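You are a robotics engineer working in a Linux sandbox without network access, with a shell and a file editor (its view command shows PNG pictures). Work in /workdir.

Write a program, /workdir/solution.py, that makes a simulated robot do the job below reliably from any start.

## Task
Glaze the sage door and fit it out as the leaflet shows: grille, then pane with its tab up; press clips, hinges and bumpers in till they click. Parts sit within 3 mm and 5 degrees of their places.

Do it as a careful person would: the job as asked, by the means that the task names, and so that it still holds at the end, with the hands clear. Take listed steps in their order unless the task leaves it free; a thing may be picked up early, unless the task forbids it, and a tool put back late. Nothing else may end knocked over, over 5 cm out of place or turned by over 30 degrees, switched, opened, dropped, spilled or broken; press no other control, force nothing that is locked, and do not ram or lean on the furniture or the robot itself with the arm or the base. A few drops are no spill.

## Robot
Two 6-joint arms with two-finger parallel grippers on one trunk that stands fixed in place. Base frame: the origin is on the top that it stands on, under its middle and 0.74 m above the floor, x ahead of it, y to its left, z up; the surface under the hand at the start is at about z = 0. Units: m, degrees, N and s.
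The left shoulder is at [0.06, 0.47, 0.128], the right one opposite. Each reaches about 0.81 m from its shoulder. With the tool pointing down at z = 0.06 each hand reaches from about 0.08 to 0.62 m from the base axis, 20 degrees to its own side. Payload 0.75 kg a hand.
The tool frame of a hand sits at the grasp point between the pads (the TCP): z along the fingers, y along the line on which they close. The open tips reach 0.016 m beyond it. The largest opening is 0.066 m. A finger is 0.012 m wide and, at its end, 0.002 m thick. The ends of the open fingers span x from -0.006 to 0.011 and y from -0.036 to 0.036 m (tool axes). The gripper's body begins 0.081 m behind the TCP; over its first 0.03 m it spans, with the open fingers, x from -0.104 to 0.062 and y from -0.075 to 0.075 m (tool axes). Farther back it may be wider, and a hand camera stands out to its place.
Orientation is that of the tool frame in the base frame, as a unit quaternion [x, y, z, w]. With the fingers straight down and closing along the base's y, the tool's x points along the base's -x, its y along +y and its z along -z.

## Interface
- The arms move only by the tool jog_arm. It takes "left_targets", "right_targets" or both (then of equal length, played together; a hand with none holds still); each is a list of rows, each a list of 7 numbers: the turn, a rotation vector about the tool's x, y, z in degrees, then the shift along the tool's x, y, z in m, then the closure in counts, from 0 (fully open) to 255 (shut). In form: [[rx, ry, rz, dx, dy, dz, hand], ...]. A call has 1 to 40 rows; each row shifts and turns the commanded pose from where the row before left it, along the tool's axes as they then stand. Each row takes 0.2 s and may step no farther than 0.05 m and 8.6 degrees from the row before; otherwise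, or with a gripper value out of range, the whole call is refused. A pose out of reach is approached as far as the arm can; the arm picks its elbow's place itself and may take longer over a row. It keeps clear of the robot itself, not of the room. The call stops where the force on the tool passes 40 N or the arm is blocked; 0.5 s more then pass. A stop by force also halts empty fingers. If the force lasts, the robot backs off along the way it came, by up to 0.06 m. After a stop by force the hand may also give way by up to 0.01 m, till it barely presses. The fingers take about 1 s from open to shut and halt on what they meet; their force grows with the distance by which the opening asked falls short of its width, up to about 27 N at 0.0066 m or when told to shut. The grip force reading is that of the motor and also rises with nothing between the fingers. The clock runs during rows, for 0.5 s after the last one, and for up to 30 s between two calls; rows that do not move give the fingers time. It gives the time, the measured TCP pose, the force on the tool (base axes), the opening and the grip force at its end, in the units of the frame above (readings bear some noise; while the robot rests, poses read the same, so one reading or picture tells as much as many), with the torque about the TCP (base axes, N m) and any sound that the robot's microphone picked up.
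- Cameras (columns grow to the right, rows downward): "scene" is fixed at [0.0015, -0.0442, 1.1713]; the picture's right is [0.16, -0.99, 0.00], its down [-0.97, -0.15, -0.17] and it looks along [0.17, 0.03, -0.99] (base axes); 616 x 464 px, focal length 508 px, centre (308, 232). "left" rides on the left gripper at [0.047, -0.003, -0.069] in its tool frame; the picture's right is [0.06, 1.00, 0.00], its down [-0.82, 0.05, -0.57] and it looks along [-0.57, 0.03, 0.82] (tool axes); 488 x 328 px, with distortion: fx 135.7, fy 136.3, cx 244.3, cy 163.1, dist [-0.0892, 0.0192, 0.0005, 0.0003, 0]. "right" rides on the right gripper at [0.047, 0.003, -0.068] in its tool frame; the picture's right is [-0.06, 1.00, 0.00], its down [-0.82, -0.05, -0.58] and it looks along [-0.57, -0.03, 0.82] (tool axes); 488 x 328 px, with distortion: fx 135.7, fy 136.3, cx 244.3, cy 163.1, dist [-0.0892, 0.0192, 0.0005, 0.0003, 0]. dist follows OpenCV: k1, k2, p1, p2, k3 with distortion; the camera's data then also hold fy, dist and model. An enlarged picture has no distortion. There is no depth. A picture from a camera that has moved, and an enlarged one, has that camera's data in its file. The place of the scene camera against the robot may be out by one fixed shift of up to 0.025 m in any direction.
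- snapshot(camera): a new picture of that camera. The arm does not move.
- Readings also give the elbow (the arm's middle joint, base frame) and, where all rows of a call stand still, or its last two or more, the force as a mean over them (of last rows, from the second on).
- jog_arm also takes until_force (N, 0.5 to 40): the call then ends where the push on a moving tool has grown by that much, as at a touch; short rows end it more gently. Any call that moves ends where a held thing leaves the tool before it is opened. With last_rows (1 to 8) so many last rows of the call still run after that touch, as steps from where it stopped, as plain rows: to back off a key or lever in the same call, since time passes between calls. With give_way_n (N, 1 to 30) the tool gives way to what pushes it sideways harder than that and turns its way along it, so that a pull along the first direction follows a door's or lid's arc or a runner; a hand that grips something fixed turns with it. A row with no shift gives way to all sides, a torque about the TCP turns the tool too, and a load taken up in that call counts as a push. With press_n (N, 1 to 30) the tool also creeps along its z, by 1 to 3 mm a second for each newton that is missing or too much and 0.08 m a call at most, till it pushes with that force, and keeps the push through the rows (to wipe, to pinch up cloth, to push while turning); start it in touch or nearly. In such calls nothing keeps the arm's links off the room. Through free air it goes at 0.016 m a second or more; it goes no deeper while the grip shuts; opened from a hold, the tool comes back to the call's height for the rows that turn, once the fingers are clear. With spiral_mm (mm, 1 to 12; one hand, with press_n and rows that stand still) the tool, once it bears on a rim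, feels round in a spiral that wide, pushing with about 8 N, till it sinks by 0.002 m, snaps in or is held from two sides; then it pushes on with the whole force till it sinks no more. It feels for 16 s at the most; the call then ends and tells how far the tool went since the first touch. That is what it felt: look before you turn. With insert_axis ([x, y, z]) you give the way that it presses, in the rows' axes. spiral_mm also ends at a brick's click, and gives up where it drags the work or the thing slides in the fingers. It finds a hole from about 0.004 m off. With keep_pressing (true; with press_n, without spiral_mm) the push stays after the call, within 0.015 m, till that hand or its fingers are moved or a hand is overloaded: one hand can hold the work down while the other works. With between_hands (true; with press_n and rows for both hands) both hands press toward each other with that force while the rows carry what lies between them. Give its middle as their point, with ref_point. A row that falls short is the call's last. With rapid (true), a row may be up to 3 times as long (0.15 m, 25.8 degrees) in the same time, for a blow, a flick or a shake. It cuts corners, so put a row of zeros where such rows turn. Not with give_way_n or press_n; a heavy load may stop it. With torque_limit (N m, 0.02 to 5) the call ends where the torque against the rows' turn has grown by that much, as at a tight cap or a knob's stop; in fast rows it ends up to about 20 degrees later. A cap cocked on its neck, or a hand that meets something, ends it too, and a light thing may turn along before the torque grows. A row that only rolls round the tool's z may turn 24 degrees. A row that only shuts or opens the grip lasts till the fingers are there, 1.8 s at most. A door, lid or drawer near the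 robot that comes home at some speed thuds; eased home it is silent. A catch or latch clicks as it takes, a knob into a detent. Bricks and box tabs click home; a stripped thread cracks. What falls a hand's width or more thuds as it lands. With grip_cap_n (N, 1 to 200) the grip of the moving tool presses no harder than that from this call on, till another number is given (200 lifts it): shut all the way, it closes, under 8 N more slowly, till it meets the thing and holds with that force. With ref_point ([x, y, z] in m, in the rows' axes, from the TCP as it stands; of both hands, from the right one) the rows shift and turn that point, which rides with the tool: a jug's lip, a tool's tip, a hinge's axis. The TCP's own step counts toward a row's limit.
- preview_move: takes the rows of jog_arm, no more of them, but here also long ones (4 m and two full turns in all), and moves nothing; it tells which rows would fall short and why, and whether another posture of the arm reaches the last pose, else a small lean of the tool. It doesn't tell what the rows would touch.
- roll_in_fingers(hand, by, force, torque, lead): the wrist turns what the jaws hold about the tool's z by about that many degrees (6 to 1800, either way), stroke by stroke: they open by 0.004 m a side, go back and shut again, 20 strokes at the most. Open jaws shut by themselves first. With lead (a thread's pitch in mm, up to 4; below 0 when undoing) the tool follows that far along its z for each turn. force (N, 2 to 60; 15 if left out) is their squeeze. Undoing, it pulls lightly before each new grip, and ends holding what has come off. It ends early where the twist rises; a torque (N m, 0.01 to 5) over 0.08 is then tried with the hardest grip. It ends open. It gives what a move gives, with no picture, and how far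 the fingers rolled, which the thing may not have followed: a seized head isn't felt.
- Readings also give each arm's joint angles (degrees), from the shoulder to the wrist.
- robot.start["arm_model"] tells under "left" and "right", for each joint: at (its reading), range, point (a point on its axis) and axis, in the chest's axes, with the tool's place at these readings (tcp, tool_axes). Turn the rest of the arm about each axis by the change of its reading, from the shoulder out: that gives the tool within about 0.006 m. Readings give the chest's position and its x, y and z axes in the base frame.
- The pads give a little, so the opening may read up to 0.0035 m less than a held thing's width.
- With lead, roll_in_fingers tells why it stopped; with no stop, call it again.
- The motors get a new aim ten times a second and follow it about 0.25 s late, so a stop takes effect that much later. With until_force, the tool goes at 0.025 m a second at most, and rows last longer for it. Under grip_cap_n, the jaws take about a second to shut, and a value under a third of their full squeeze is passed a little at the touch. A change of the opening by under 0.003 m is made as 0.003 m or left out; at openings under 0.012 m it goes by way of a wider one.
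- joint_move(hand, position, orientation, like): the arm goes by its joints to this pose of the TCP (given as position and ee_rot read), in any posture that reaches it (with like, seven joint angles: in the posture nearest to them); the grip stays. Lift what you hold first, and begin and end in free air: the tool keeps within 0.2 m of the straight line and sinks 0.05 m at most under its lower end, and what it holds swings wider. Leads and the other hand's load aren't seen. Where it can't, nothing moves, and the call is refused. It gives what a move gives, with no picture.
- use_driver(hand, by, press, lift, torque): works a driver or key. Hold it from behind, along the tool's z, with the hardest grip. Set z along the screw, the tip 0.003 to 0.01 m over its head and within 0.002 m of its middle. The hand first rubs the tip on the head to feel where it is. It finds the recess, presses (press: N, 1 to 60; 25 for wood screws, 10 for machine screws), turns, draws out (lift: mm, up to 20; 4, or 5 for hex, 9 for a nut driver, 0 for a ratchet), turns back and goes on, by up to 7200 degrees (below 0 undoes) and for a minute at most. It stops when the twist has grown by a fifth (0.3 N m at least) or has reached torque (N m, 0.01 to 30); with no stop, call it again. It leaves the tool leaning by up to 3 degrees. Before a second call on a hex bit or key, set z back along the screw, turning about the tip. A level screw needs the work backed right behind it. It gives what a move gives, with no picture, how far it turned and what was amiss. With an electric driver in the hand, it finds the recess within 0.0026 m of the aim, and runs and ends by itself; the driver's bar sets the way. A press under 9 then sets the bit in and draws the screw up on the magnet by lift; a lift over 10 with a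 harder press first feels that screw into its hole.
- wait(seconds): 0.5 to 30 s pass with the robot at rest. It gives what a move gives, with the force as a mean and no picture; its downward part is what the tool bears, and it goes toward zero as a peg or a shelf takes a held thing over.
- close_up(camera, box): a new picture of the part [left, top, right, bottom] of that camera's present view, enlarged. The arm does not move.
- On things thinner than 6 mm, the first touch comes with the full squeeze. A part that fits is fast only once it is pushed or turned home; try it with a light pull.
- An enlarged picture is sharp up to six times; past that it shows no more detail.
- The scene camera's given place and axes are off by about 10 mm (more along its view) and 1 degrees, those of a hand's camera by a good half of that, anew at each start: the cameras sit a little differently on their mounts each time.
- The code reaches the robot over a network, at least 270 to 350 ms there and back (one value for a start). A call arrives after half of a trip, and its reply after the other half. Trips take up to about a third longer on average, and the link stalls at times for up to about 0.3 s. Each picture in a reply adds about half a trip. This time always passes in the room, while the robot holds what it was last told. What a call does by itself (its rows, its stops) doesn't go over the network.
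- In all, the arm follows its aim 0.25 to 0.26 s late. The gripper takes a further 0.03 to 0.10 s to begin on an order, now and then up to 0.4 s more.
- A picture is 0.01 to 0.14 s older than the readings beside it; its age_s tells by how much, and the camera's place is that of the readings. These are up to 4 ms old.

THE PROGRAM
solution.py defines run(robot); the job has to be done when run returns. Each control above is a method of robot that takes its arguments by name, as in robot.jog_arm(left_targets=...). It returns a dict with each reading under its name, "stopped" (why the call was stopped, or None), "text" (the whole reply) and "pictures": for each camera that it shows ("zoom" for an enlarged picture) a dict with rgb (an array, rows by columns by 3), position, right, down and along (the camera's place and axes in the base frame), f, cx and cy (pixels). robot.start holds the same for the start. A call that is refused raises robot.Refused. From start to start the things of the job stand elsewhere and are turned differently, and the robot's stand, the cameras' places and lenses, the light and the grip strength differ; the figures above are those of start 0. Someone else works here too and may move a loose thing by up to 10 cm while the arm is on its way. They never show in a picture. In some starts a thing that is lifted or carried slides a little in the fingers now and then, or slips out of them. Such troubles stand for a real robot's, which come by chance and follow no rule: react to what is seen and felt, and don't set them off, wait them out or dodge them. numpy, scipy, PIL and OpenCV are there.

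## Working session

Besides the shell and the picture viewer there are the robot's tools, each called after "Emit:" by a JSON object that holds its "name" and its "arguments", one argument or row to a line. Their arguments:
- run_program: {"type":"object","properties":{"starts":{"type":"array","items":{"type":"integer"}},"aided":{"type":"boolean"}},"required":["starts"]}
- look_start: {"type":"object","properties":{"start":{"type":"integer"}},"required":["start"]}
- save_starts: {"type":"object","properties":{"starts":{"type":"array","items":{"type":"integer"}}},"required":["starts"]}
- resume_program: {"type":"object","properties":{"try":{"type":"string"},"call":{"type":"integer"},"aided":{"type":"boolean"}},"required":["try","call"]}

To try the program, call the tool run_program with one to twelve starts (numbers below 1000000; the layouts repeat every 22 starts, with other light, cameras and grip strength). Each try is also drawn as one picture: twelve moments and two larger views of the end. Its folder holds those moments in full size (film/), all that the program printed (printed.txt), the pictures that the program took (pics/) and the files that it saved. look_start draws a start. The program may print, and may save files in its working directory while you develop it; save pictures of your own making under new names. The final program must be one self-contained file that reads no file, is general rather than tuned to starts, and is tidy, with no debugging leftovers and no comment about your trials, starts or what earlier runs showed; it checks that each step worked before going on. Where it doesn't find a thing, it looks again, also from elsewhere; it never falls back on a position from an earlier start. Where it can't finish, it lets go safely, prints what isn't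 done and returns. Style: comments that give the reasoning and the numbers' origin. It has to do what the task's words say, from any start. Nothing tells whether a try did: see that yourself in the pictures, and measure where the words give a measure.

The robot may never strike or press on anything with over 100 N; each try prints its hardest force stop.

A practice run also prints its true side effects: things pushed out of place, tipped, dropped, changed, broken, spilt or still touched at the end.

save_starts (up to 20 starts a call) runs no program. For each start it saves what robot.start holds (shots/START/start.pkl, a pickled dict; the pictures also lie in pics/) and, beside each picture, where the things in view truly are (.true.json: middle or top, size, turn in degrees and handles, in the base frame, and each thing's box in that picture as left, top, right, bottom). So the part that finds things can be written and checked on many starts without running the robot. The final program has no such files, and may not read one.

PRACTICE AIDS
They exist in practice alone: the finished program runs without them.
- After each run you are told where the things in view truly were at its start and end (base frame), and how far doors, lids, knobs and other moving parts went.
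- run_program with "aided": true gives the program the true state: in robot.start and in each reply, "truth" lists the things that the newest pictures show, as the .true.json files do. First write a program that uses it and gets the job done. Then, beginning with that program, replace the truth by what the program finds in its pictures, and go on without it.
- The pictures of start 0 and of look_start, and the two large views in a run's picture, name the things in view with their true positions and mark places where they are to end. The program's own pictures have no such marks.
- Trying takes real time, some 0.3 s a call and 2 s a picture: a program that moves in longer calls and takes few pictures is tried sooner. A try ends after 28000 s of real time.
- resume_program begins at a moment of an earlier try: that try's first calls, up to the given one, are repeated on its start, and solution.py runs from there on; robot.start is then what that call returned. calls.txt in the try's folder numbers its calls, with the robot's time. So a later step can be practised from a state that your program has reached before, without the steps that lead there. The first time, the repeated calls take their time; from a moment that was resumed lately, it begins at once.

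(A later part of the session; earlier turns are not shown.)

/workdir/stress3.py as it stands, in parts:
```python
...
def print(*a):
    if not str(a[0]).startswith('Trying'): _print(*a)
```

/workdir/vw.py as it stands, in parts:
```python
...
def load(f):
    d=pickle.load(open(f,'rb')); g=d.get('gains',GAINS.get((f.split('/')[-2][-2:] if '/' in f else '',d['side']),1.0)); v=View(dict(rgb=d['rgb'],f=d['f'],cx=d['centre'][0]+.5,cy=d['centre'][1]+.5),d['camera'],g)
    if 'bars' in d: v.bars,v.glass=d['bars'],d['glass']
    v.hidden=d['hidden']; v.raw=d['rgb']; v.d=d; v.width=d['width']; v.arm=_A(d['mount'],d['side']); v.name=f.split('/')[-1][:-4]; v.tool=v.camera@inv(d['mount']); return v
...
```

Emit:
{"name": "run_program", "arguments": {
  "starts": [240,241,242,243,244,245,246,247,248,249,250,251]
}}

```text
start 240: the program ran to its end; ended at 1327 s after 569 calls; force stops 0; side effects: none; picture: runs/051_start240/film.png
truly, at the start (base frame, m): glazing grille middle [0.364, 0.23, 0.025], turned -4.0 degrees; acrylic pane middle [0.376, 0.406, 0.036], turned -4.0 degrees; glazing clip middle [0.469, -0.417, 0.009], turned -41.0 degrees; glazing clip middle [0.423, -0.316, 0.009], turned -5.0 degrees; glazing clip middle [0.151, -0.583, 0.009], turned 84.0 degrees; glazing clip middle [0.455, -0.469, 0.009], turned 0.0 degrees; press-in hinge middle [0.052, -0.171, 0.014], turned 97.0 degrees; press-in hinge middle [0.3, -0.467, 0.023], turned 144.0 degrees; stem bumper middle [0.228, -0.592, 0.006], turned 79.0 degrees; stem bumper middle [0.341, -0.203, 0.018], turned 125.0 degrees; fittings board middle [0.315, -0.44, 0.014], turned -90.0 degrees; glazing rest middle [0.37, 0.318, 0.011], turned -94.0 degrees; sage door middle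 [0.335, -0.105, 0.04], turned -90.0 degrees
truly, at the end (base frame, m): glazing grille middle [0.334, -0.104, 0.041], turned 90.0 degrees; acrylic pane middle [0.334, -0.105, 0.06], turned 90.0 degrees; glazing clip middle [0.414, -0.104, 0.05], turned -39.0 degrees; glazing clip middle [0.255, -0.104, 0.05], turned -142.0 degrees; glazing clip middle [0.334, -0.229, 0.05], turned 130.0 degrees; glazing clip middle [0.334, 0.02, 0.05], turned -105.0 degrees; press-in hinge middle [0.455, -0.204, 0.057], turned -90.0 degrees; press-in hinge middle [0.455, -0.004, 0.057], turned -90.0 degrees; stem bumper middle [0.231, -0.252, 0.051], turned -114.0 degrees; stem bumper middle [0.231, 0.044, 0.051], turned -66.0 degrees; fittings board middle [0.315, -0.44, 0.014], turned -90.0 degrees; glazing rest middle [0.37, 0.318, 0.011], turned -94.0 degrees; sage door middle [0.334, -0.104, 0.04], turned -90.0 degrees
Trying again, as the right arm stopped on its way (the held thing left the tool).
Trying again, as the right arm stopped on its way (the held thing left the tool).
All parts are in place.

start 241: the program ran to its end; ended at 1742 s after 691 calls; force stops 0; side effects: none; picture: runs/051_start241/film.png
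truly, at the start (base frame, m): glazing grille middle [0.342, 0.421, 0.025], turned 6.0 degrees; acrylic pane middle [0.322, 0.596, 0.036], turned 6.0 degrees; glazing clip middle [0.405, -0.258, 0.018], turned 47.0 degrees; glazing clip middle [0.132, -0.086, 0.009], turned 87.0 degrees; glazing clip middle [0.138, -0.135, 0.009], turned -141.0 degrees; glazing clip middle [0.172, -0.329, 0.009], turned 74.0 degrees; press-in hinge middle [0.379, -0.117, 0.015], turned 89.0 degrees; press-in hinge middle [0.287, -0.37, 0.014], turned 106.0 degrees; stem bumper middle [0.169, -0.168, 0.008], turned 178.0 degrees; stem bumper middle [0.229, -0.284, 0.015], turned -109.0 degrees; sage door middle [0.335, 0.095, 0.04], turned -90.0 degrees; fittings board middle [0.315, -0.24, 0.014], turned -90.0 degrees; leaflet middle [0.619, -0.035, 0.133], turned -95.0 degrees
truly, at the end (base frame, m): glazing grille middle [0.336, 0.094, 0.041], turned 90.0 degrees; acrylic pane middle [0.336, 0.095, 0.06], turned 90.0 degrees; glazing clip middle [0.415, 0.095, 0.05], turned -146.0 degrees; glazing clip middle [0.256, 0.094, 0.05], turned -134.0 degrees; glazing clip middle [0.336, 0.219, 0.05], turned 55.0 degrees; glazing clip middle [0.336, -0.03, 0.05], turned -90.0 degrees; press-in hinge middle [0.457, 0.195, 0.057], turned -90.0 degrees; press-in hinge middle [0.457, -0.005, 0.057], turned -90.0 degrees; stem bumper middle [0.233, -0.054, 0.051], turned 169.0 degrees; stem bumper middle [0.233, 0.242, 0.051], turned -41.0 degrees; glazing rest middle [0.332, 0.508, 0.011], turned -84.0 degrees; fittings board middle [0.315, -0.239, 0.014], turned -90.0 degrees; sage door middle [0.336, 0.095, 0.04], turned -90.0 degrees
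Trying again, as the left arm stopped on its way (the held thing left the tool).
Trying again, as something keeps the fingers from the bumper.
Trying again, as something keeps the fingers from the bumper.
Trying again, as something keeps the fingers from the bumper.
Trying again, as the left arm stopped on its way (the held thing left the tool).
All parts are in place.

start 242: the program ran to its end; ended at 1166 s after 513 calls; force stops 0; side effects: none; picture: runs/051_start242/film.png
truly, at the start (base frame, m): glazing grille middle [0.427, 0.325, 0.025], turned -13.0 degrees; acrylic pane middle [0.468, 0.496, 0.036], turned -13.0 degrees; glazing clip middle [0.407, -0.212, 0.009], turned -149.0 degrees; glazing clip middle [0.359, -0.326, 0.018], turned 125.0 degrees; glazing clip middle [0.144, -0.337, 0.009], turned -29.0 degrees; glazing clip middle [0.276, -0.511, 0.009], turned -132.0 degrees; press-in hinge middle [0.118, -0.236, 0.014], turned -55.0 degrees; press-in hinge middle [0.293, -0.413, 0.023], turned -46.0 degrees; stem bumper middle [0.178, -0.077, 0.006], turned 175.0 degrees; fittings board middle [0.322, -0.334, 0.014], turned -90.0 degrees; glazing rest middle [0.448, 0.41, 0.011], turned -103.0 degrees; sage door middle [0.335, -0.005, 0.04], turned -90.0 degrees; leaflet middle [0.635, -0.132, 0.133], turned -83.0 degrees
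truly, at the end (base frame, m): glazing grille middle [0.334, -0.004, 0.041], turned 90.0 degrees; acrylic pane middle [0.335, -0.005, 0.06], turned -90.0 degrees; glazing clip middle [0.334, 0.12, 0.05], turned -150.0 degrees; glazing clip middle [0.414, -0.005, 0.05], turned -25.0 degrees; glazing clip middle [0.255, -0.005, 0.05], turned -179.0 degrees; glazing clip middle [0.335, -0.129, 0.05], turned -114.0 degrees; press-in hinge middle [0.456, -0.104, 0.057], turned -90.0 degrees; press-in hinge middle [0.455, 0.095, 0.057], turned -90.0 degrees; stem bumper middle [0.232, -0.153, 0.051], turned -141.0 degrees; stem bumper middle [0.231, 0.143, 0.051], turned -51.0 degrees; glazing rest middle [0.448, 0.41, 0.011], turned -103.0 degrees; fittings board middle [0.322, -0.334, 0.014], turned -90.0 degrees
All parts are in place.

start 243: the program ran to its end; ended at 1191 s after 512 calls; force stops 0; side effects: none; picture: runs/051_start243/film.png
truly, at the start (base frame, m): glazing grille middle [0.349, 0.414, 0.025], turned -6.0 degrees; acrylic pane middle [0.367, 0.589, 0.036], turned -6.0 degrees; glazing clip middle [0.232, -0.252, 0.018], turned 79.0 degrees; glazing clip middle [0.132, 0.042, 0.009], turned 65.0 degrees; glazing clip middle [0.133, -0.333, 0.009], turned -148.0 degrees; glazing clip middle [0.364, -0.223, 0.018], turned 61.0 degrees; press-in hinge middle [0.439, -0.227, 0.023], turned 160.0 degrees; press-in hinge middle [0.132, -0.064, 0.014], turned 51.0 degrees; stem bumper middle [0.302, -0.342, 0.015], turned -27.0 degrees; stem bumper middle [0.378, -0.383, 0.015], turned -3.0 degrees; sage door middle [0.335, 0.095, 0.04], turned -90.0 degrees; fittings board middle [0.359, -0.275, 0.014], turned -104.0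 degrees; leaflet middle [0.642, 0.119, 0.133], turned -85.0 degrees
truly, at the end (base frame, m): glazing grille middle [0.335, 0.095, 0.041], turned 90.0 degrees; acrylic pane middle [0.336, 0.094, 0.06], turned -90.0 degrees; glazing clip middle [0.335, -0.03, 0.05], turned 79.0 degrees; glazing clip middle [0.335, 0.219, 0.05], turned -14.0 degrees; glazing clip middle [0.255, 0.095, 0.05], turned 76.0 degrees; glazing clip middle [0.414, 0.095, 0.05], turned -75.0 degrees; press-in hinge middle [0.456, 0.195, 0.057], turned -90.0 degrees; press-in hinge middle [0.456, -0.005, 0.057], turned -90.0 degrees; stem bumper middle [0.232, -0.053, 0.051], turned -85.0 degrees; stem bumper middle [0.232, 0.243, 0.051], turned 59.0 degrees; glazing rest middle [0.358, 0.501, 0.011], turned -96.0 degrees; fittings board middle [0.359, -0.275, 0.014], turned -104.0 degrees; sage door middle [0.335, 0.095, 0.04], turned -90.0 degrees
All parts are in place.

start 244: the program ran to its end; ended at 4849 s after 1459 calls; force stops 1, the hardest at 40 N; side effects: none; picture: runs/051_start244/film.png
truly, at the start (base frame, m): glazing grille middle [0.291, 0.311, 0.025], turned -6.0 degrees; acrylic pane middle [0.308, 0.486, 0.036], turned -6.0 degrees; glazing clip middle [0.263, -0.275, 0.018], turned 104.0 degrees; glazing clip middle [0.121, -0.058, 0.009], turned 164.0 degrees; glazing clip middle [0.462, -0.412, 0.009], turned -5.0 degrees; glazing clip middle [0.133, -0.285, 0.009], turned -139.0 degrees; press-in hinge middle [0.359, -0.274, 0.023], turned 152.0 degrees; press-in hinge middle [0.254, -0.408, 0.023], turned -3.0 degrees; stem bumper middle [0.368, 0.005, 0.018], turned 40.0 degrees; stem bumper middle [0.325, -0.502, 0.006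], turned -93.0 degrees; sage door middle [0.335, -0.005, 0.04], turned -90.0 degrees; fittings board middle [0.315, -0.34, 0.014], turned -90.0 degrees; leaflet middle [0.634, 0.055, 0.133], turned -83.0 degrees
truly, at the end (base frame, m): glazing grille middle [0.338, -0.01, 0.05], turned -88.0 degrees; acrylic pane middle [0.337, -0.01, 0.069], turned 92.0 degrees; glazing clip middle [0.418, -0.008, 0.062], turned -1.0 degrees; glazing clip middle [0.334, 0.114, 0.056], turned 137.0 degrees; glazing clip middle [0.342, -0.135, 0.063], turned -2.0 degrees; glazing clip middle [0.259, -0.013, 0.057], turned 151.0 degrees; press-in hinge middle [0.383, 0.064, 0.026], turned -146.0 degrees; press-in hinge middle [0.456, 0.094, 0.068], turned -88.0 degrees; stem bumper middle [0.165, 0.194, 0.007], turned -134.0 degrees; stem bumper middle [0.325, -0.502, 0.006], turned -93.0 degrees; glazing rest middle [0.3, 0.398, 0.011], turned -96.0 degrees; fittings board middle [0.315, -0.34, 0.014], turned -90.0 degrees
Trying again, as the left arm stopped on its way (the held thing left the tool).
Trying again, as the clip doesn't go into its place.
Trying again, as the left arm stopped on its way (the held thing left the tool).
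Trying again, as no hand can take a hinge as it lies.
Trying again, as the hinge isn't in the fingers as it was.
Trying again, as the left arm stopped on its way (the arm was blocked).
Trying again, as the hinge isn't where it was.
Trying again, as the hinge isn't where it was.
Trying again, as the hinge isn't where it was.
Trying again, as the hinge isn't where it was.
Trying again, as the fingers closed to 0 mm on the hinge.
Trying again, as the fingers closed to 0 mm on the hinge.
Trying again, as the hinge isn't where it was.
Trying again, as the fingers closed to 0 mm on the hinge.
Trying again, as the fingers closed to 0 mm on the hinge.
Trying again, as the fingers closed to 0 mm on the hinge.
Trying again, as the fingers closed to 0 mm on the hinge.
Trying again, as something keeps the fingers from the hinge.
Trying again, as the hinge isn't where it was.
Trying again, as the hinge isn't where it was.
Trying again, as the hinge isn't where it was.
Trying again, as the fingers closed to 0 mm on the hinge.
Trying again, as the hinge isn't where it was.
Trying again, as the left arm can't reach along that line.
Trying again, as the fingers closed to 0 mm on the hinge.
Trying again, as the hinge isn't where it was.
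Trying again, as the fingers closed to 0 mm on the hinge.
Trying again, as the hinge isn't where it was.
Stopped, as fitting a hinge fails again and again.
Not in place: hinge, bumper, bumper.

start 245: the program ran to its end; ended at 1391 s after 560 calls; force stops 0; side effects: none; picture: runs/051_start245/film.png
truly, at the start (base frame, m): glazing grille middle [0.383, 0.417, 0.025], turned 11.0 degrees; acrylic pane middle [0.349, 0.59, 0.036], turned 11.0 degrees; glazing clip middle [0.203, -0.406, 0.009], turned 45.0 degrees; glazing clip middle [0.357, -0.119, 0.009], turned 51.0 degrees; glazing clip middle [0.424, -0.265, 0.018], turned 60.0 degrees; press-in hinge middle [0.333, -0.319, 0.023], turned -117.0 degrees; press-in hinge middle [0.155, -0.157, 0.015], turned 88.0 degrees; sage door middle [0.335, 0.095, 0.04], turned -90.0 degrees; fittings board middle [0.315, -0.24, 0.014], turned -90.0 degrees; leaflet middle [0.643, 0.154, 0.133], turned -88.0 degrees
truly, at the end (base frame, m): glazing grille middle [0.336, 0.096, 0.041], turned -90.0 degrees; acrylic pane middle [0.336, 0.096, 0.06], turned 90.0 degrees; glazing clip middle [0.336, -0.029, 0.05], turned -104.0 degrees; glazing clip middle [0.335, 0.22, 0.05], turned 167.0 degrees; glazing clip middle [0.256, 0.095, 0.05], turned -138.0 degrees; glazing clip middle [0.415, 0.096, 0.05], turned -150.0 degrees; press-in hinge middle [0.456, 0.196, 0.057], turned -90.0 degrees; press-in hinge middle [0.457, -0.004, 0.057], turned -90.0 degrees; stem bumper middle [0.233, -0.053, 0.051], turned 34.0 degrees; glazing rest middle [0.366, 0.504, 0.011], turned -79.0 degrees; fittings board middle [0.315, -0.24, 0.014], turned -90.0 degrees; sage door middle [0.336,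 0.096, 0.04], turned -90.0 degrees
All parts are in place.

start 246: the program ran to its end; ended at 1614 s after 681 calls; force stops 0; side effects: none; picture: runs/051_start246/film.png
truly, at the start (base frame, m): glazing grille middle [0.32, 0.485, 0.025], turned -1.0 degrees; acrylic pane middle [0.323, 0.661, 0.036], turned -1.0 degrees; glazing clip middle [0.078, -0.057, 0.009], turned -137.0 degrees; glazing clip middle [0.084, -0.123, 0.009], turned 170.0 degrees; glazing clip middle [0.091, -0.228, 0.009], turned -116.0 degrees; glazing clip middle [0.18, -0.198, 0.018], turned 108.0 degrees; press-in hinge middle [0.217, -0.409, 0.014], turned 134.0 degrees; press-in hinge middle [0.466, -0.142, 0.014], turned 6.0 degrees; sage door middle [0.285, 0.145, 0.04], turned -90.0 degrees; fittings board middle [0.265, -0.19, 0.014], turned -90.0 degrees; leaflet middle [0.581, 0.19, 0.133], turned -93.0 degrees
truly, at the end (base frame, m): glazing grille middle [0.285, 0.144, 0.041], turned 90.0 degrees; acrylic pane middle [0.285, 0.144, 0.06], turned 90.0 degrees; glazing clip middle [0.205, 0.144, 0.05], turned -140.0 degrees; glazing clip middle [0.284, 0.02, 0.05], turned -45.0 degrees; glazing clip middle [0.364, 0.144, 0.05], turned 123.0 degrees; glazing clip middle [0.285, 0.269, 0.05], turned 93.0 degrees; press-in hinge middle [0.405, 0.044, 0.057], turned -91.0 degrees; press-in hinge middle [0.406, 0.244, 0.057], turned -90.0 degrees; stem bumper middle [0.181, -0.003, 0.051], turned 38.0 degrees; glazing rest middle [0.322, 0.573, 0.011], turned -91.0 degrees; fittings board middle [0.265, -0.19, 0.014], turned -90.0 degrees; sage door middle [0.284, 0.144, 0.04], turned -90.0 degrees; leaflet middle [0.581, 0.19, 0.133],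 turned -93.0 degrees
Trying again, as the grille didn't come up with the hand.
Trying again, as the left arm stopped on its way (the held thing left the tool).
Trying again, as something keeps the fingers from the clip.
Trying again, as the right arm stopped on its way (the held thing left the tool).
Trying again, as something keeps the fingers from the clip.
Trying again, as the right arm stopped on its way (the held thing left the tool).
Trying again, as the bumper isn't where it was.
All parts are in place.

start 247: the program ran to its end; ended at 1256 s after 542 calls; force stops 0; side effects: none; picture: runs/051_start247/film.png
truly, at the start (base frame, m): glazing grille middle [0.355, 0.447, 0.025], turned 25.0 degrees; acrylic pane middle [0.28, 0.606, 0.036], turned 25.0 degrees; glazing clip middle [0.137, -0.048, 0.009], turned 48.0 degrees; glazing clip middle [0.133, -0.272, 0.009], turned 83.0 degrees; glazing clip middle [0.127, -0.317, 0.009], turned 31.0 degrees; glazing clip middle [0.117, -0.203, 0.009], turned 65.0 degrees; press-in hinge middle [0.468, -0.181, 0.015], turned -141.0 degrees; press-in hinge middle [0.258, -0.384, 0.016], turned -86.0 degrees; stem bumper middle [0.314, -0.351, 0.015], turned 89.0 degrees; stem bumper middle [0.103, -0.122, 0.006], turned -162.0 degrees; fittings board middle [0.318, -0.256, 0.014], turned -84.0 degrees; sage door middle [0.335, 0.095, 0.04], turned -90.0 degrees; leaflet middle [0.642, -0.013, 0.133], turned -88.0 degrees
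truly, at the end (base frame, m): glazing grille middle [0.334, 0.094, 0.041], turned 90.0 degrees; acrylic pane middle [0.335, 0.093, 0.06], turned 90.0 degrees; glazing clip middle [0.414, 0.094, 0.05], turned -26.0 degrees; glazing clip middle [0.335, 0.219, 0.05], turned -37.0 degrees; glazing clip middle [0.255, 0.094, 0.05], turned -89.0 degrees; glazing clip middle [0.335, -0.03, 0.05], turned -85.0 degrees; press-in hinge middle [0.456, 0.194, 0.057], turned -90.0 degrees; press-in hinge middle [0.456, -0.006, 0.057], turned -90.0 degrees; stem bumper middle [0.232, 0.242, 0.051], turned 20.0 degrees; stem bumper middle [0.232, -0.054, 0.051], turned 17.0 degrees; glazing rest middle [0.318, 0.527, 0.011], turned -65.0 degrees; fittings board middle [0.318, -0.256, 0.014], turned -84.0 degrees; sage door middle [0.335, 0.094, 0.04], turned -90.0 degrees
All parts are in place.

start 248: the program ran to its end; ended at 1192 s after 531 calls; force stops 0; side effects: none; picture: runs/051_start248/film.png
truly, at the start (base frame, m): glazing grille middle [0.351, 0.322, 0.025], turned 6.0 degrees; acrylic pane middle [0.334, 0.497, 0.036], turned 6.0 degrees; glazing clip middle [0.353, -0.456, 0.009], turned 113.0 degrees; glazing clip middle [0.141, -0.339, 0.009], turned 26.0 degrees; glazing clip middle [0.3, -0.237, 0.018], turned -14.0 degrees; glazing clip middle [0.225, -0.479, 0.009], turned -80.0 degrees; press-in hinge middle [0.45, -0.352, 0.016], turned 105.0 degrees; press-in hinge middle [0.098, -0.174, 0.014], turned -163.0 degrees; stem bumper middle [0.353, -0.112, 0.018], turned 114.0 degrees; stem bumper middle [0.027, -0.217, 0.006], turned 123.0 degrees; sage door middle [0.335, -0.005, 0.04], turned -90.0 degrees; fittings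 board middle [0.315, -0.34, 0.014], turned -90.0 degrees; leaflet middle [0.64, -0.051, 0.133], turned -83.0 degrees
truly, at the end (base frame, m): glazing grille middle [0.334, -0.004, 0.041], turned 90.0 degrees; acrylic pane middle [0.335, -0.005, 0.06], turned 90.0 degrees; glazing clip middle [0.334, 0.12, 0.05], turned 6.0 degrees; glazing clip middle [0.255, -0.004, 0.05], turned -139.0 degrees; glazing clip middle [0.414, -0.004, 0.05], turned -163.0 degrees; glazing clip middle [0.335, -0.129, 0.05], turned -78.0 degrees; press-in hinge middle [0.455, 0.096, 0.057], turned -90.0 degrees; press-in hinge middle [0.456, -0.104, 0.057], turned -89.0 degrees; stem bumper middle [0.231, 0.143, 0.051], turned -70.0 degrees; stem bumper middle [0.232, -0.152, 0.051], turned -121.0 degrees; glazing rest middle [0.342, 0.409, 0.011], turned -84.0 degrees; fittings board middle [0.315, -0.34, 0.014], turned -90.0 degrees
All parts are in place.

start 249: the program ran to its end; ended at 1228 s after 516 calls; force stops 0; side effects: none; picture: runs/051_start249/film.png
truly, at the start (base frame, m): glazing grille middle [0.404, 0.428, 0.025], turned 16.0 degrees; acrylic pane middle [0.356, 0.597, 0.036], turned 16.0 degrees; glazing clip middle [0.131, -0.279, 0.009], turned 54.0 degrees; glazing clip middle [0.463, -0.133, 0.009], turned 9.0 degrees; glazing clip middle [0.347, -0.258, 0.018], turned 165.0 degrees; glazing clip middle [0.163, -0.354, 0.009], turned -158.0 degrees; press-in hinge middle [0.157, -0.153, 0.016], turned -133.0 degrees; press-in hinge middle [0.441, -0.279, 0.023], turned 101.0 degrees; stem bumper middle [0.351, -0.402, 0.006], turned -128.0 degrees; stem bumper middle [0.197, -0.048, 0.018], turned 142.0 degrees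; sage door middle [0.335, 0.095, 0.04], turned -90.0 degrees; fittings board middle [0.315, -0.24, 0.014], turned -90.0 degrees; leaflet middle [0.625, 0.049, 0.133], turned -87.0 degrees
truly, at the end (base frame, m): glazing grille middle [0.334, 0.095, 0.041], turned 90.0 degrees; acrylic pane middle [0.335, 0.095, 0.06], turned 90.0 degrees; glazing clip middle [0.334, -0.029, 0.05], turned -171.0 degrees; glazing clip middle [0.334, 0.22, 0.05], turned 8.0 degrees; glazing clip middle [0.414, 0.095, 0.05], turned 0.0 degrees; glazing clip middle [0.255, 0.095, 0.05], turned 82.0 degrees; press-in hinge middle [0.455, 0.195, 0.057], turned -90.0 degrees; press-in hinge middle [0.455, -0.005, 0.057], turned -90.0 degrees; stem bumper middle [0.231, 0.243, 0.051], turned 26.0 degrees; stem bumper middle [0.232, -0.053, 0.051], turned -62.0 degrees; glazing rest middle [0.38, 0.512, 0.011], turned -74.0 degrees; fittings board middle [0.314, -0.24, 0.014], turned -90.0 degrees; sage door middle [0.334, 0.095, 0.04], turned -90.0 degrees
All parts are in place.

start 250: the program ran to its end; ended at 1125 s after 493 calls; force stops 0; side effects: none; picture: runs/051_start250/film.png
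truly, at the start (base frame, m): glazing grille middle [0.238, 0.218, 0.025], turned -18.0 degrees; acrylic pane middle [0.291, 0.386, 0.036], turned -18.0 degrees; glazing clip middle [0.117, -0.151, 0.009], turned -121.0 degrees; glazing clip middle [0.189, -0.317, 0.009], turned -21.0 degrees; glazing clip middle [0.311, -0.557, 0.009], turned 113.0 degrees; glazing clip middle [0.223, -0.603, 0.009], turned 30.0 degrees; press-in hinge middle [0.033, -0.291, 0.014], turned 54.0 degrees; press-in hinge middle [0.386, -0.482, 0.023], turned -178.0 degrees; stem bumper middle [0.232, -0.361, 0.015], turned 170.0 degrees; stem bumper middle [0.482, -0.481, 0.006], turned 15.0 degrees; fittings board middle [0.315, -0.44, 0.014], turned -90.0 degrees; glazing rest middle [0.264, 0.302, 0.011], turned -108.0 degrees; sage door middle [0.335, -0.105, 0.04], turned -90.0 degrees
truly, at the end (base frame, m): glazing grille middle [0.336, -0.105, 0.041], turned 90.0 degrees; acrylic pane middle [0.335, -0.105, 0.06], turned 90.0 degrees; glazing clip middle [0.335, -0.228, 0.05], turned -77.0 degrees; glazing clip middle [0.256, -0.104, 0.05], turned 89.0 degrees; glazing clip middle [0.415, -0.104, 0.05], turned 113.0 degrees; glazing clip middle [0.335, 0.021, 0.05], turned -106.0 degrees; press-in hinge middle [0.456, -0.204, 0.057], turned -90.0 degrees; press-in hinge middle [0.456, -0.004, 0.057], turned -90.0 degrees; stem bumper middle [0.232, -0.252, 0.051], turned -23.0 degrees; stem bumper middle [0.232, 0.044, 0.051], turned -64.0 degrees; fittings board middle [0.315, -0.443, 0.014], turned -89.0 degrees; glazing rest middle [0.264, 0.302, 0.011], turned -108.0 degrees; sage door middle [0.335, -0.104, 0.04], turned -90.0 degrees
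Trying again, as the clip isn't where it was.
All parts are in place.

start 251: the program ran to its end; ended at 1088 s after 499 calls; force stops 0; side effects: none; picture: runs/051_start251/film.png
truly, at the start (base frame, m): glazing grille middle [0.319, 0.396, 0.025], turned -18.0 degrees; acrylic pane middle [0.373, 0.563, 0.036], turned -18.0 degrees; glazing clip middle [0.462, -0.225, 0.009], turned -4.0 degrees; glazing clip middle [0.156, -0.203, 0.009], turned 61.0 degrees; glazing clip middle [0.304, -0.408, 0.009], turned 23.0 degrees; glazing clip middle [0.153, -0.156, 0.009], turned -123.0 degrees; press-in hinge middle [0.37, -0.395, 0.016], turned 0.0 degrees; press-in hinge middle [0.481, -0.362, 0.014], turned -76.0 degrees; stem bumper middle [0.062, -0.172, 0.006], turned -53.0 degrees; stem bumper middle [0.311, -0.243, 0.016], turned -70.0 degrees; glazing rest middle [0.346, 0.48, 0.011], turned -108.0 degrees; fittings board middle [0.315, -0.29, 0.014], turned -90.0 degrees
truly, at the end (base frame, m): glazing grille middle [0.336, 0.044, 0.041], turned 90.0 degrees; acrylic pane middle [0.336, 0.044, 0.06], turned -90.0 degrees; glazing clip middle [0.334, -0.08, 0.05], turned -5.0 degrees; glazing clip middle [0.415, 0.044, 0.05], turned -38.0 degrees; glazing clip middle [0.256, 0.045, 0.05], turned -39.0 degrees; glazing clip middle [0.336, 0.169, 0.05], turned 175.0 degrees; press-in hinge middle [0.457, 0.144, 0.057], turned -90.0 degrees; press-in hinge middle [0.456, -0.056, 0.057], turned -90.0 degrees; stem bumper middle [0.231, -0.103, 0.051], turned -78.0 degrees; stem bumper middle [0.233, 0.193, 0.051], turned 10.0 degrees; glazing rest middle [0.346, 0.48, 0.011], turned -108.0 degrees; fittings board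 middle [0.315, -0.29, 0.014], turned -90.0 degrees
All parts are in place.
```

```bash
cd /workdir; ls runs/051_start244*/ runs/051_start244*/film; ls runs/051_start244*/pics | wc -l; grep -n "left the tool\|blocked\|force" runs/051_start244*/calls.txt | head -20; sed -n 1,3p runs/051_start244*/calls.txt; python3 - <<'E'
from PIL import Image
import glob
ims=[Image.open(sorted(glob.glob(f'runs/051_start{s}/film/11*'))[0]).convert('RGB') for s in (245,246)]
print([i.size for i in ims], glob.glob('runs/051_start245/film/*'))
W=sum(i.width for i in ims); S=Image.new('RGB',(W,ims[0].height)); x=0
for i in ims: S.paste(i,(x,0)); x+=i.width
S.save('tmp/a.png')
E
```

```text
runs/051_start244/:
calls.txt
film
film.png
pics
printed.txt
solution.py

runs/051_start244/film:
00_0s.png
01_83s.png
02_195s.png
03_487s.png
04_843s.png
05_1192s.png
06_1670s.png
07_2292s.png
08_3000s.png
09_3693s.png
10_4317s.png
11_4849s.png
1002
1 2.6 s joint_move
2 4.2 s jog_arm
3 5.6 s jog_arm
[(640, 400), (640, 400)] ['runs/051_start245/film/03_124s.png', 'runs/051_start245/film/07_663s.png', 'runs/051_start245/film/01_41s.png', 'runs/051_start245/film/10_1234s.png', 'runs/051_start245/film/06_444s.png', 'runs/051_start245/film/05_261s.png', 'runs/051_start245/film/09_1044s.png', 'runs/051_start245/film/00_0s.png', 'runs/051_start245/film/11_1391s.png', 'runs/051_start245/film/04_179s.png', 'runs/051_start245/film/02_84s.png', 'runs/051_start245/film/08_887s.png']
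```

View /workdir/tmp/a.png

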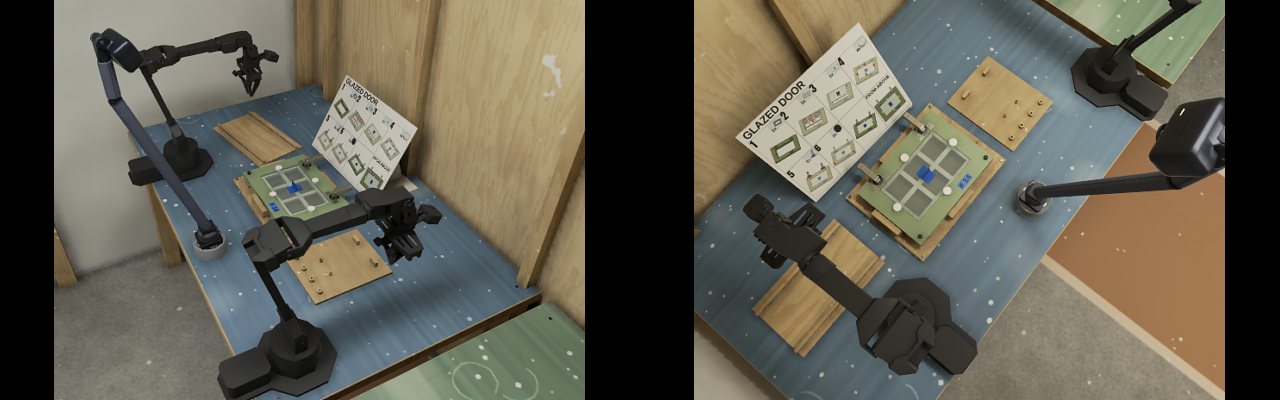

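View /workdir/runs/051_start244/film.png

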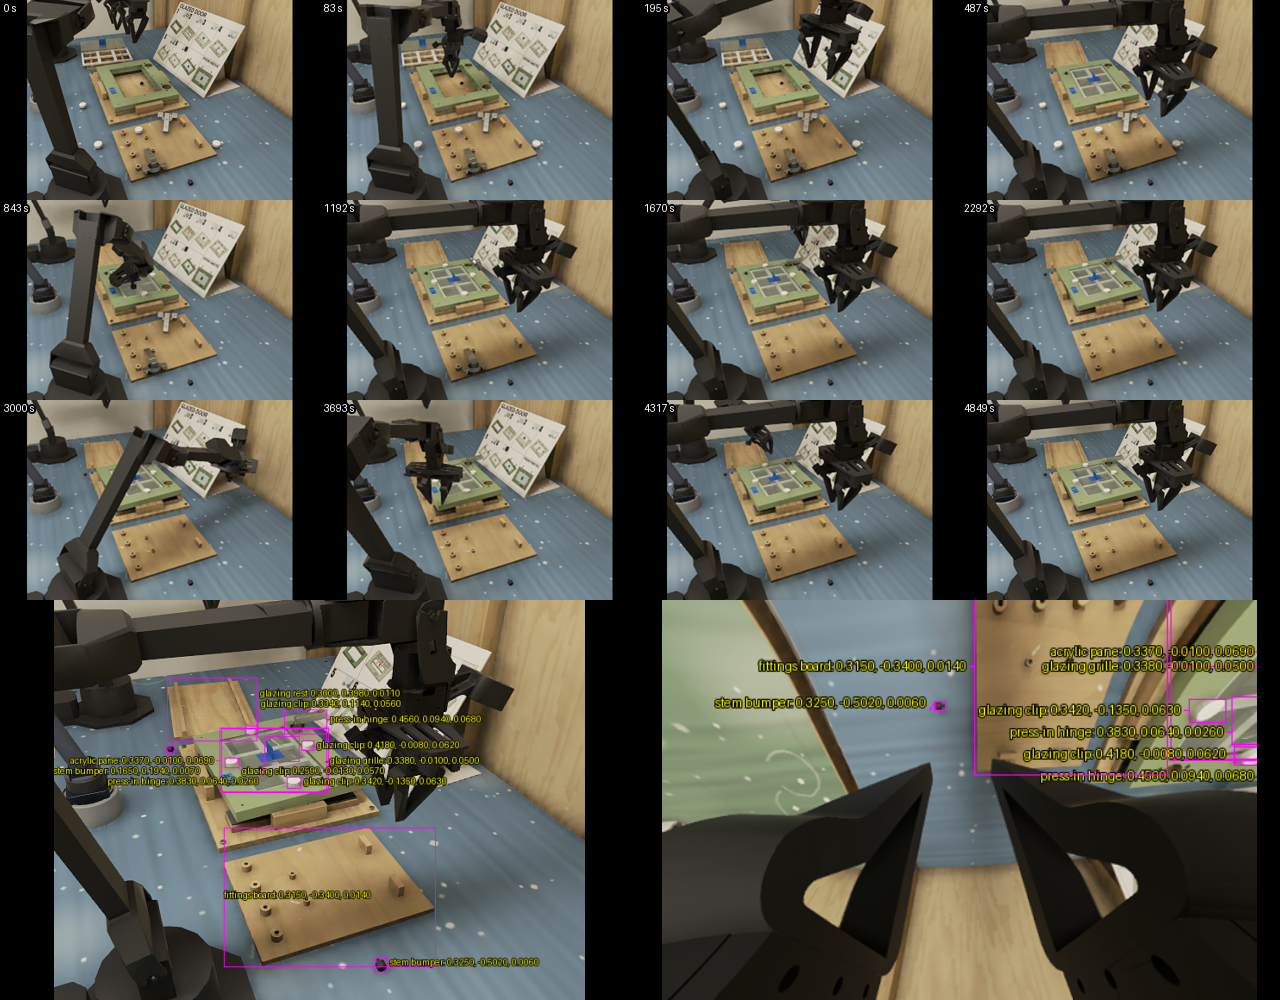

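```bash
cd /workdir && R=runs/051_start244; awk '$2>1330 && $2<1900 {printf "%s:%d:%s ", $1,$2,substr($4,1,3)}' $R/calls.txt; echo; ls $R/pics | sed -n '1,6p'; ls $R/pics | grep png | awk -F_ '$1>570 && $1<720' | tr '\n' ' '; ls runs/051_start245/pics | grep png | tail -12 | tr '\n' ' '
```

```text
517:1336:jog 518:1337:clo 519:1340:jog 520:1342:jog 521:1344:jog 522:1345:jog 523:1347:jog 524:1355:jog 525:1360:jog 526:1360:clo 527:1368:jog 528:1368:clo 529:1378:jog 530:1379:clo 531:1381:jog 532:1381:clo 533:1383:jog 534:1385:jog 535:1386:jog 536:1388:jog 537:1389:jog 538:1391:jog 539:1392:clo 540:1399:jog 541:1400:clo 542:1402:clo 543:1402:clo 544:1404:jog 545:1406:jog 546:1408:jog 547:1409:jog 548:1411:jog 549:1414:jog 550:1416:jog 551:1418:jog 552:1418:clo 553:1420:clo 554:1420:clo 555:1422:jog 556:1424:jog 557:1426:jog 558:1428:jog 559:1430:jog 560:1432:jog 561:1434:jog 562:1436:jog 563:1439:jog 564:1441:jog 565:1443:jog 566:1445:jog 567:1447:jog 568:1449:jog 569:1451:jog 570:1453:jog 571:1455:jog 572:1457:jog 573:1458:jog 574:1461:jog 575:1464:jog 576:1465:clo 577:1467:jog 578:1469:jog 579:1471:jog 580:1473:jog 581:1475:jog 582:1477:jog 583:1480:jog 584:1482:jog 585:1482:clo 586:1489:jog 587:1489:clo 588:1495:jog 589:1496:clo 590:1498:jog 591:1500:jog 592:1501:jog 593:1504:jog 594:1506:jog 595:1508:jog 596:1510:jog 597:1512:jog 598:1517:jog 599:1517:clo 600:1524:jog 601:1524:clo 602:1530:jog 603:1530:clo 604:1532:jog 605:1534:jog 606:1536:jog 607:1538:jog 608:1540:jog 609:1543:jog 610:1545:jog 611:1547:jog 612:1550:jog 613:1550:clo 614:1557:jog 615:1557:clo 616:1564:jog 617:1564:clo 618:1566:jog 619:1568:jog 620:1569:jog 621:1572:jog 622:1574:jog 623:1576:jog 624:1578:jog 625:1584:jog 626:1584:clo 627:1590:jog 628:1591:clo 629:1623:jog 630:1624:clo 631:1630:jog 632:1630:clo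 633:1636:jog 634:1637:clo 635:1670:jog 636:1670:clo 637:1677:jog 638:1677:clo 639:1685:jog 640:1685:clo 641:1687:jog 642:1687:clo 643:1689:jog 644:1691:jog 645:1693:jog 646:1695:jog 647:1697:jog 648:1698:jog 649:1700:jog 650:1701:clo 651:1706:jog 652:1707:jog 653:1709:jog 654:1710:jog 655:1712:jog 656:1715:jog 657:1716:clo 658:1723:jog 659:1723:clo 660:1730:jog 661:1730:clo 662:1733:jog 663:1733:clo 664:1735:jog 665:1737:jog 666:1739:jog 667:1740:jog 668:1743:jog 669:1744:jog 670:1746:jog 671:1747:jog 672:1749:jog 673:1751:jog 674:1752:jog 675:1754:jog 676:1756:jog 677:1757:clo 678:1762:jog 679:1766:jog 680:1768:jog 681:1771:jog 682:1772:jog 683:1775:jog 684:1778:jog 685:1778:clo 686:1785:jog 687:1785:clo 688:1795:jog 689:1795:clo 690:1796:jog 691:1798:jog 692:1801:jog 693:1801:clo 694:1808:jog 695:1808:clo 696:1818:jog 697:1819:clo 698:1820:jog 699:1822:jog 700:1825:jog 701:1825:clo 702:1831:jog 703:1832:clo 704:1841:jog 705:1841:clo 706:1842:jog 707:1845:jog 708:1849:jog 709:1850:clo 710:1856:jog 711:1857:clo 712:1865:jog 713:1866:clo 714:1867:jog 715:1869:jog 716:1874:jog 717:1874:clo 718:1880:jog 719:1881:clo 720:1887:jog 721:1887:clo 
000_left.json
000_left.png
000_right.json
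000_right.png
000_scene.json
000_scene.png
574_zoom.png 576_zoom.png 584_zoom.png 586_zoom.png 588_zoom.png 590_zoom.png 597_zoom.png 600_zoom.png 601_zoom.png 602_zoom.png 611_zoom.png 612_zoom.png 613_zoom.png 635_zoom.png 645_zoom.png 647_zoom.png 649_zoom.png 659_zoom.png 661_zoom.png 663_zoom.png 673_zoom.png 676_zoom.png 678_zoom.png 687_zoom.png 689_zoom.png 691_zoom.png 693_zoom.png 695_zoom.png 698_zoom.png 700_zoom.png 702_zoom.png 704_zoom.png 712_zoom.png 719_zoom.png 550_zoom.png 559_zoom.png 561_zoom.png 567_zoom.png 569_zoom.png 572_zoom.png 574_zoom.png 582_zoom.png 584_zoom.png 585_zoom.png 586_zoom.png 609_zoom.png 
```

```bash
cd /workdir && R=runs/051_start244; cat $R/pics/574_zoom.json | head -c 600; echo; python3 - <<'E'
import glob,re,json
from PIL import Image,ImageDraw
R='runs/051_start244'
calls=[l.split() for l in open(R+'/calls.txt')]
cl=[(int(c[0]),float(c[1])) for c in calls if c[3].startswith('close')]
pics=sorted(glob.glob(R+'/pics/*_zoom.png'),key=lambda f:int(f.split('/')[-1].split('_')[0]))
print(len(cl),len(pics))
sel=[(c,p) for c,p in zip(cl,pics) if 612<=c[0]<=695]
w,h=244,164; cols=6; S=Image.new('RGB',(w*cols,h*-(-len(sel)//cols)))
for k,(c,p) in enumerate(sel):
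    im=Image.open(p).convert('RGB').resize((w,h)); ImageDraw.Draw(im).text((2,2),'%d %ds'%c,fill=(255,255,0)); S.paste(im,(k%cols*w,k//cols*h))
S.save('tmp/a.png')
E
```

```text
{"position": [0.253, -0.4144, 0.1615], "right": [-0.9969, 0.0681, -0.0408], "down": [0.0691, 0.9973, -0.024], "along": [0.039, -0.0267, -0.9989], "f": 321.6, "cx": 235.4, "cy": 153.7, "age_s": 0.052}
498 498
```

View /workdir/tmp/a.png

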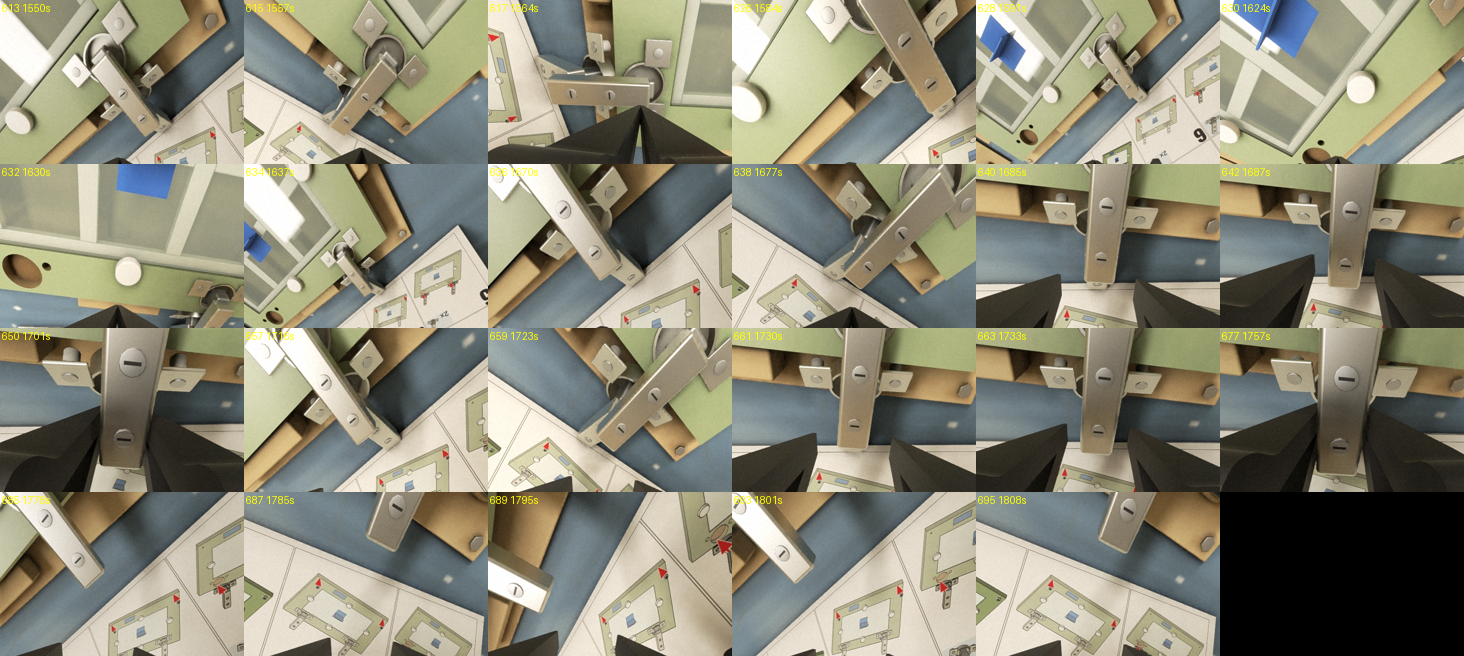

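```bash
cd /workdir && python3 - <<'E'
import glob
from PIL import Image,ImageDraw
S=Image.new('RGB',(1500,900))
for r,s in enumerate((245,246)):
    R=f'runs/051_start{s}'
    pics=sorted(glob.glob(R+'/pics/*_zoom.png'),key=lambda f:int(f.split('/')[-1].split('_')[0]))[-2:]
    for k,p in enumerate(pics):
        S.paste(Image.open(p).convert('RGB').resize((330,222)),(0,r*450+k*224))
    F=Image.open(R+'/film.png').convert('RGB')
    S.paste(F.crop((0,600,1280,1000)).resize((1160,362)),(335,r*450))
S.save('tmp/a.png')
E
md5sum solution.py runs/051_start245/solution.py
```

```text
b7cd5919b0b8bbc75281a7504c5b15d5  solution.py
b7cd5919b0b8bbc75281a7504c5b15d5  runs/051_start245/solution.py
```

View /workdir/tmp/a.png

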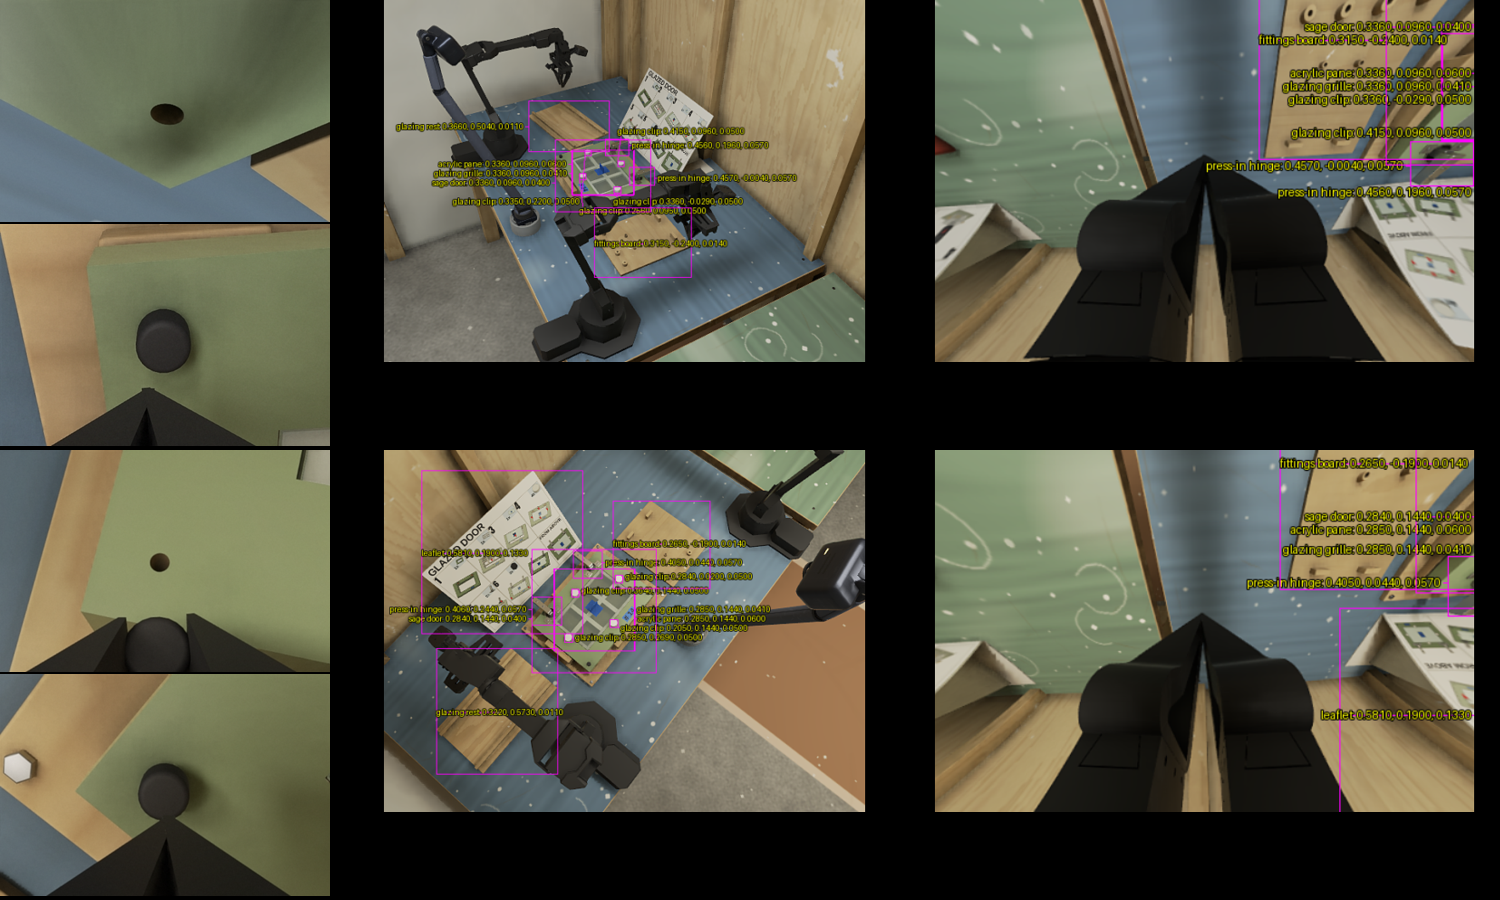

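```bash
cd /workdir && python3 - <<'E'
import glob,json
import numpy as np
from PIL import Image
S=Image.new('RGB',(1500,900))
for r,(s,box,at) in enumerate(((245,(225,140,355,230),(0.233,0.244,0.055)),(246,(200,100,380,270),(0.181,0.292,0.055)))):
    R=f'runs/051_start{s}'
    F=Image.open(glob.glob(R+'/film/11*')[0]).convert('RGB').crop(box); S.paste(F.resize((int(F.width*440/F.height),440),Image.LANCZOS),(0,r*450))
    pics=sorted(glob.glob(R+'/pics/*_zoom.png'),key=lambda f:int(f.split('/')[-1].split('_')[0]))
    hits=[]
    for p in pics[-25:]:
        d=json.load(open(p[:-3]+'json')); v=np.array(at)-d['position']; z=v@d['along']
        u,w=v@d['right']/z*d['f']+d['cx'],v@d['down']/z*d['f']+d['cy']
        if z>0 and 20<u<468 and 20<w<308: hits.append(p)
    print(s,[h.split('/')[-1] for h in hits], pics[-1])
    for k,p in enumerate(hits[-2:]): S.paste(Image.open(p).convert('RGB').resize((420,282)),(650+k*425,r*450))
S.save('tmp/a.png')
E
```

```text
245 ['528_zoom.png', '529_zoom.png', '530_zoom.png', '539_zoom.png'] runs/051_start245/pics/609_zoom.png
246 ['668_zoom.png', '669_zoom.png', '678_zoom.png'] runs/051_start246/pics/732_zoom.png
```

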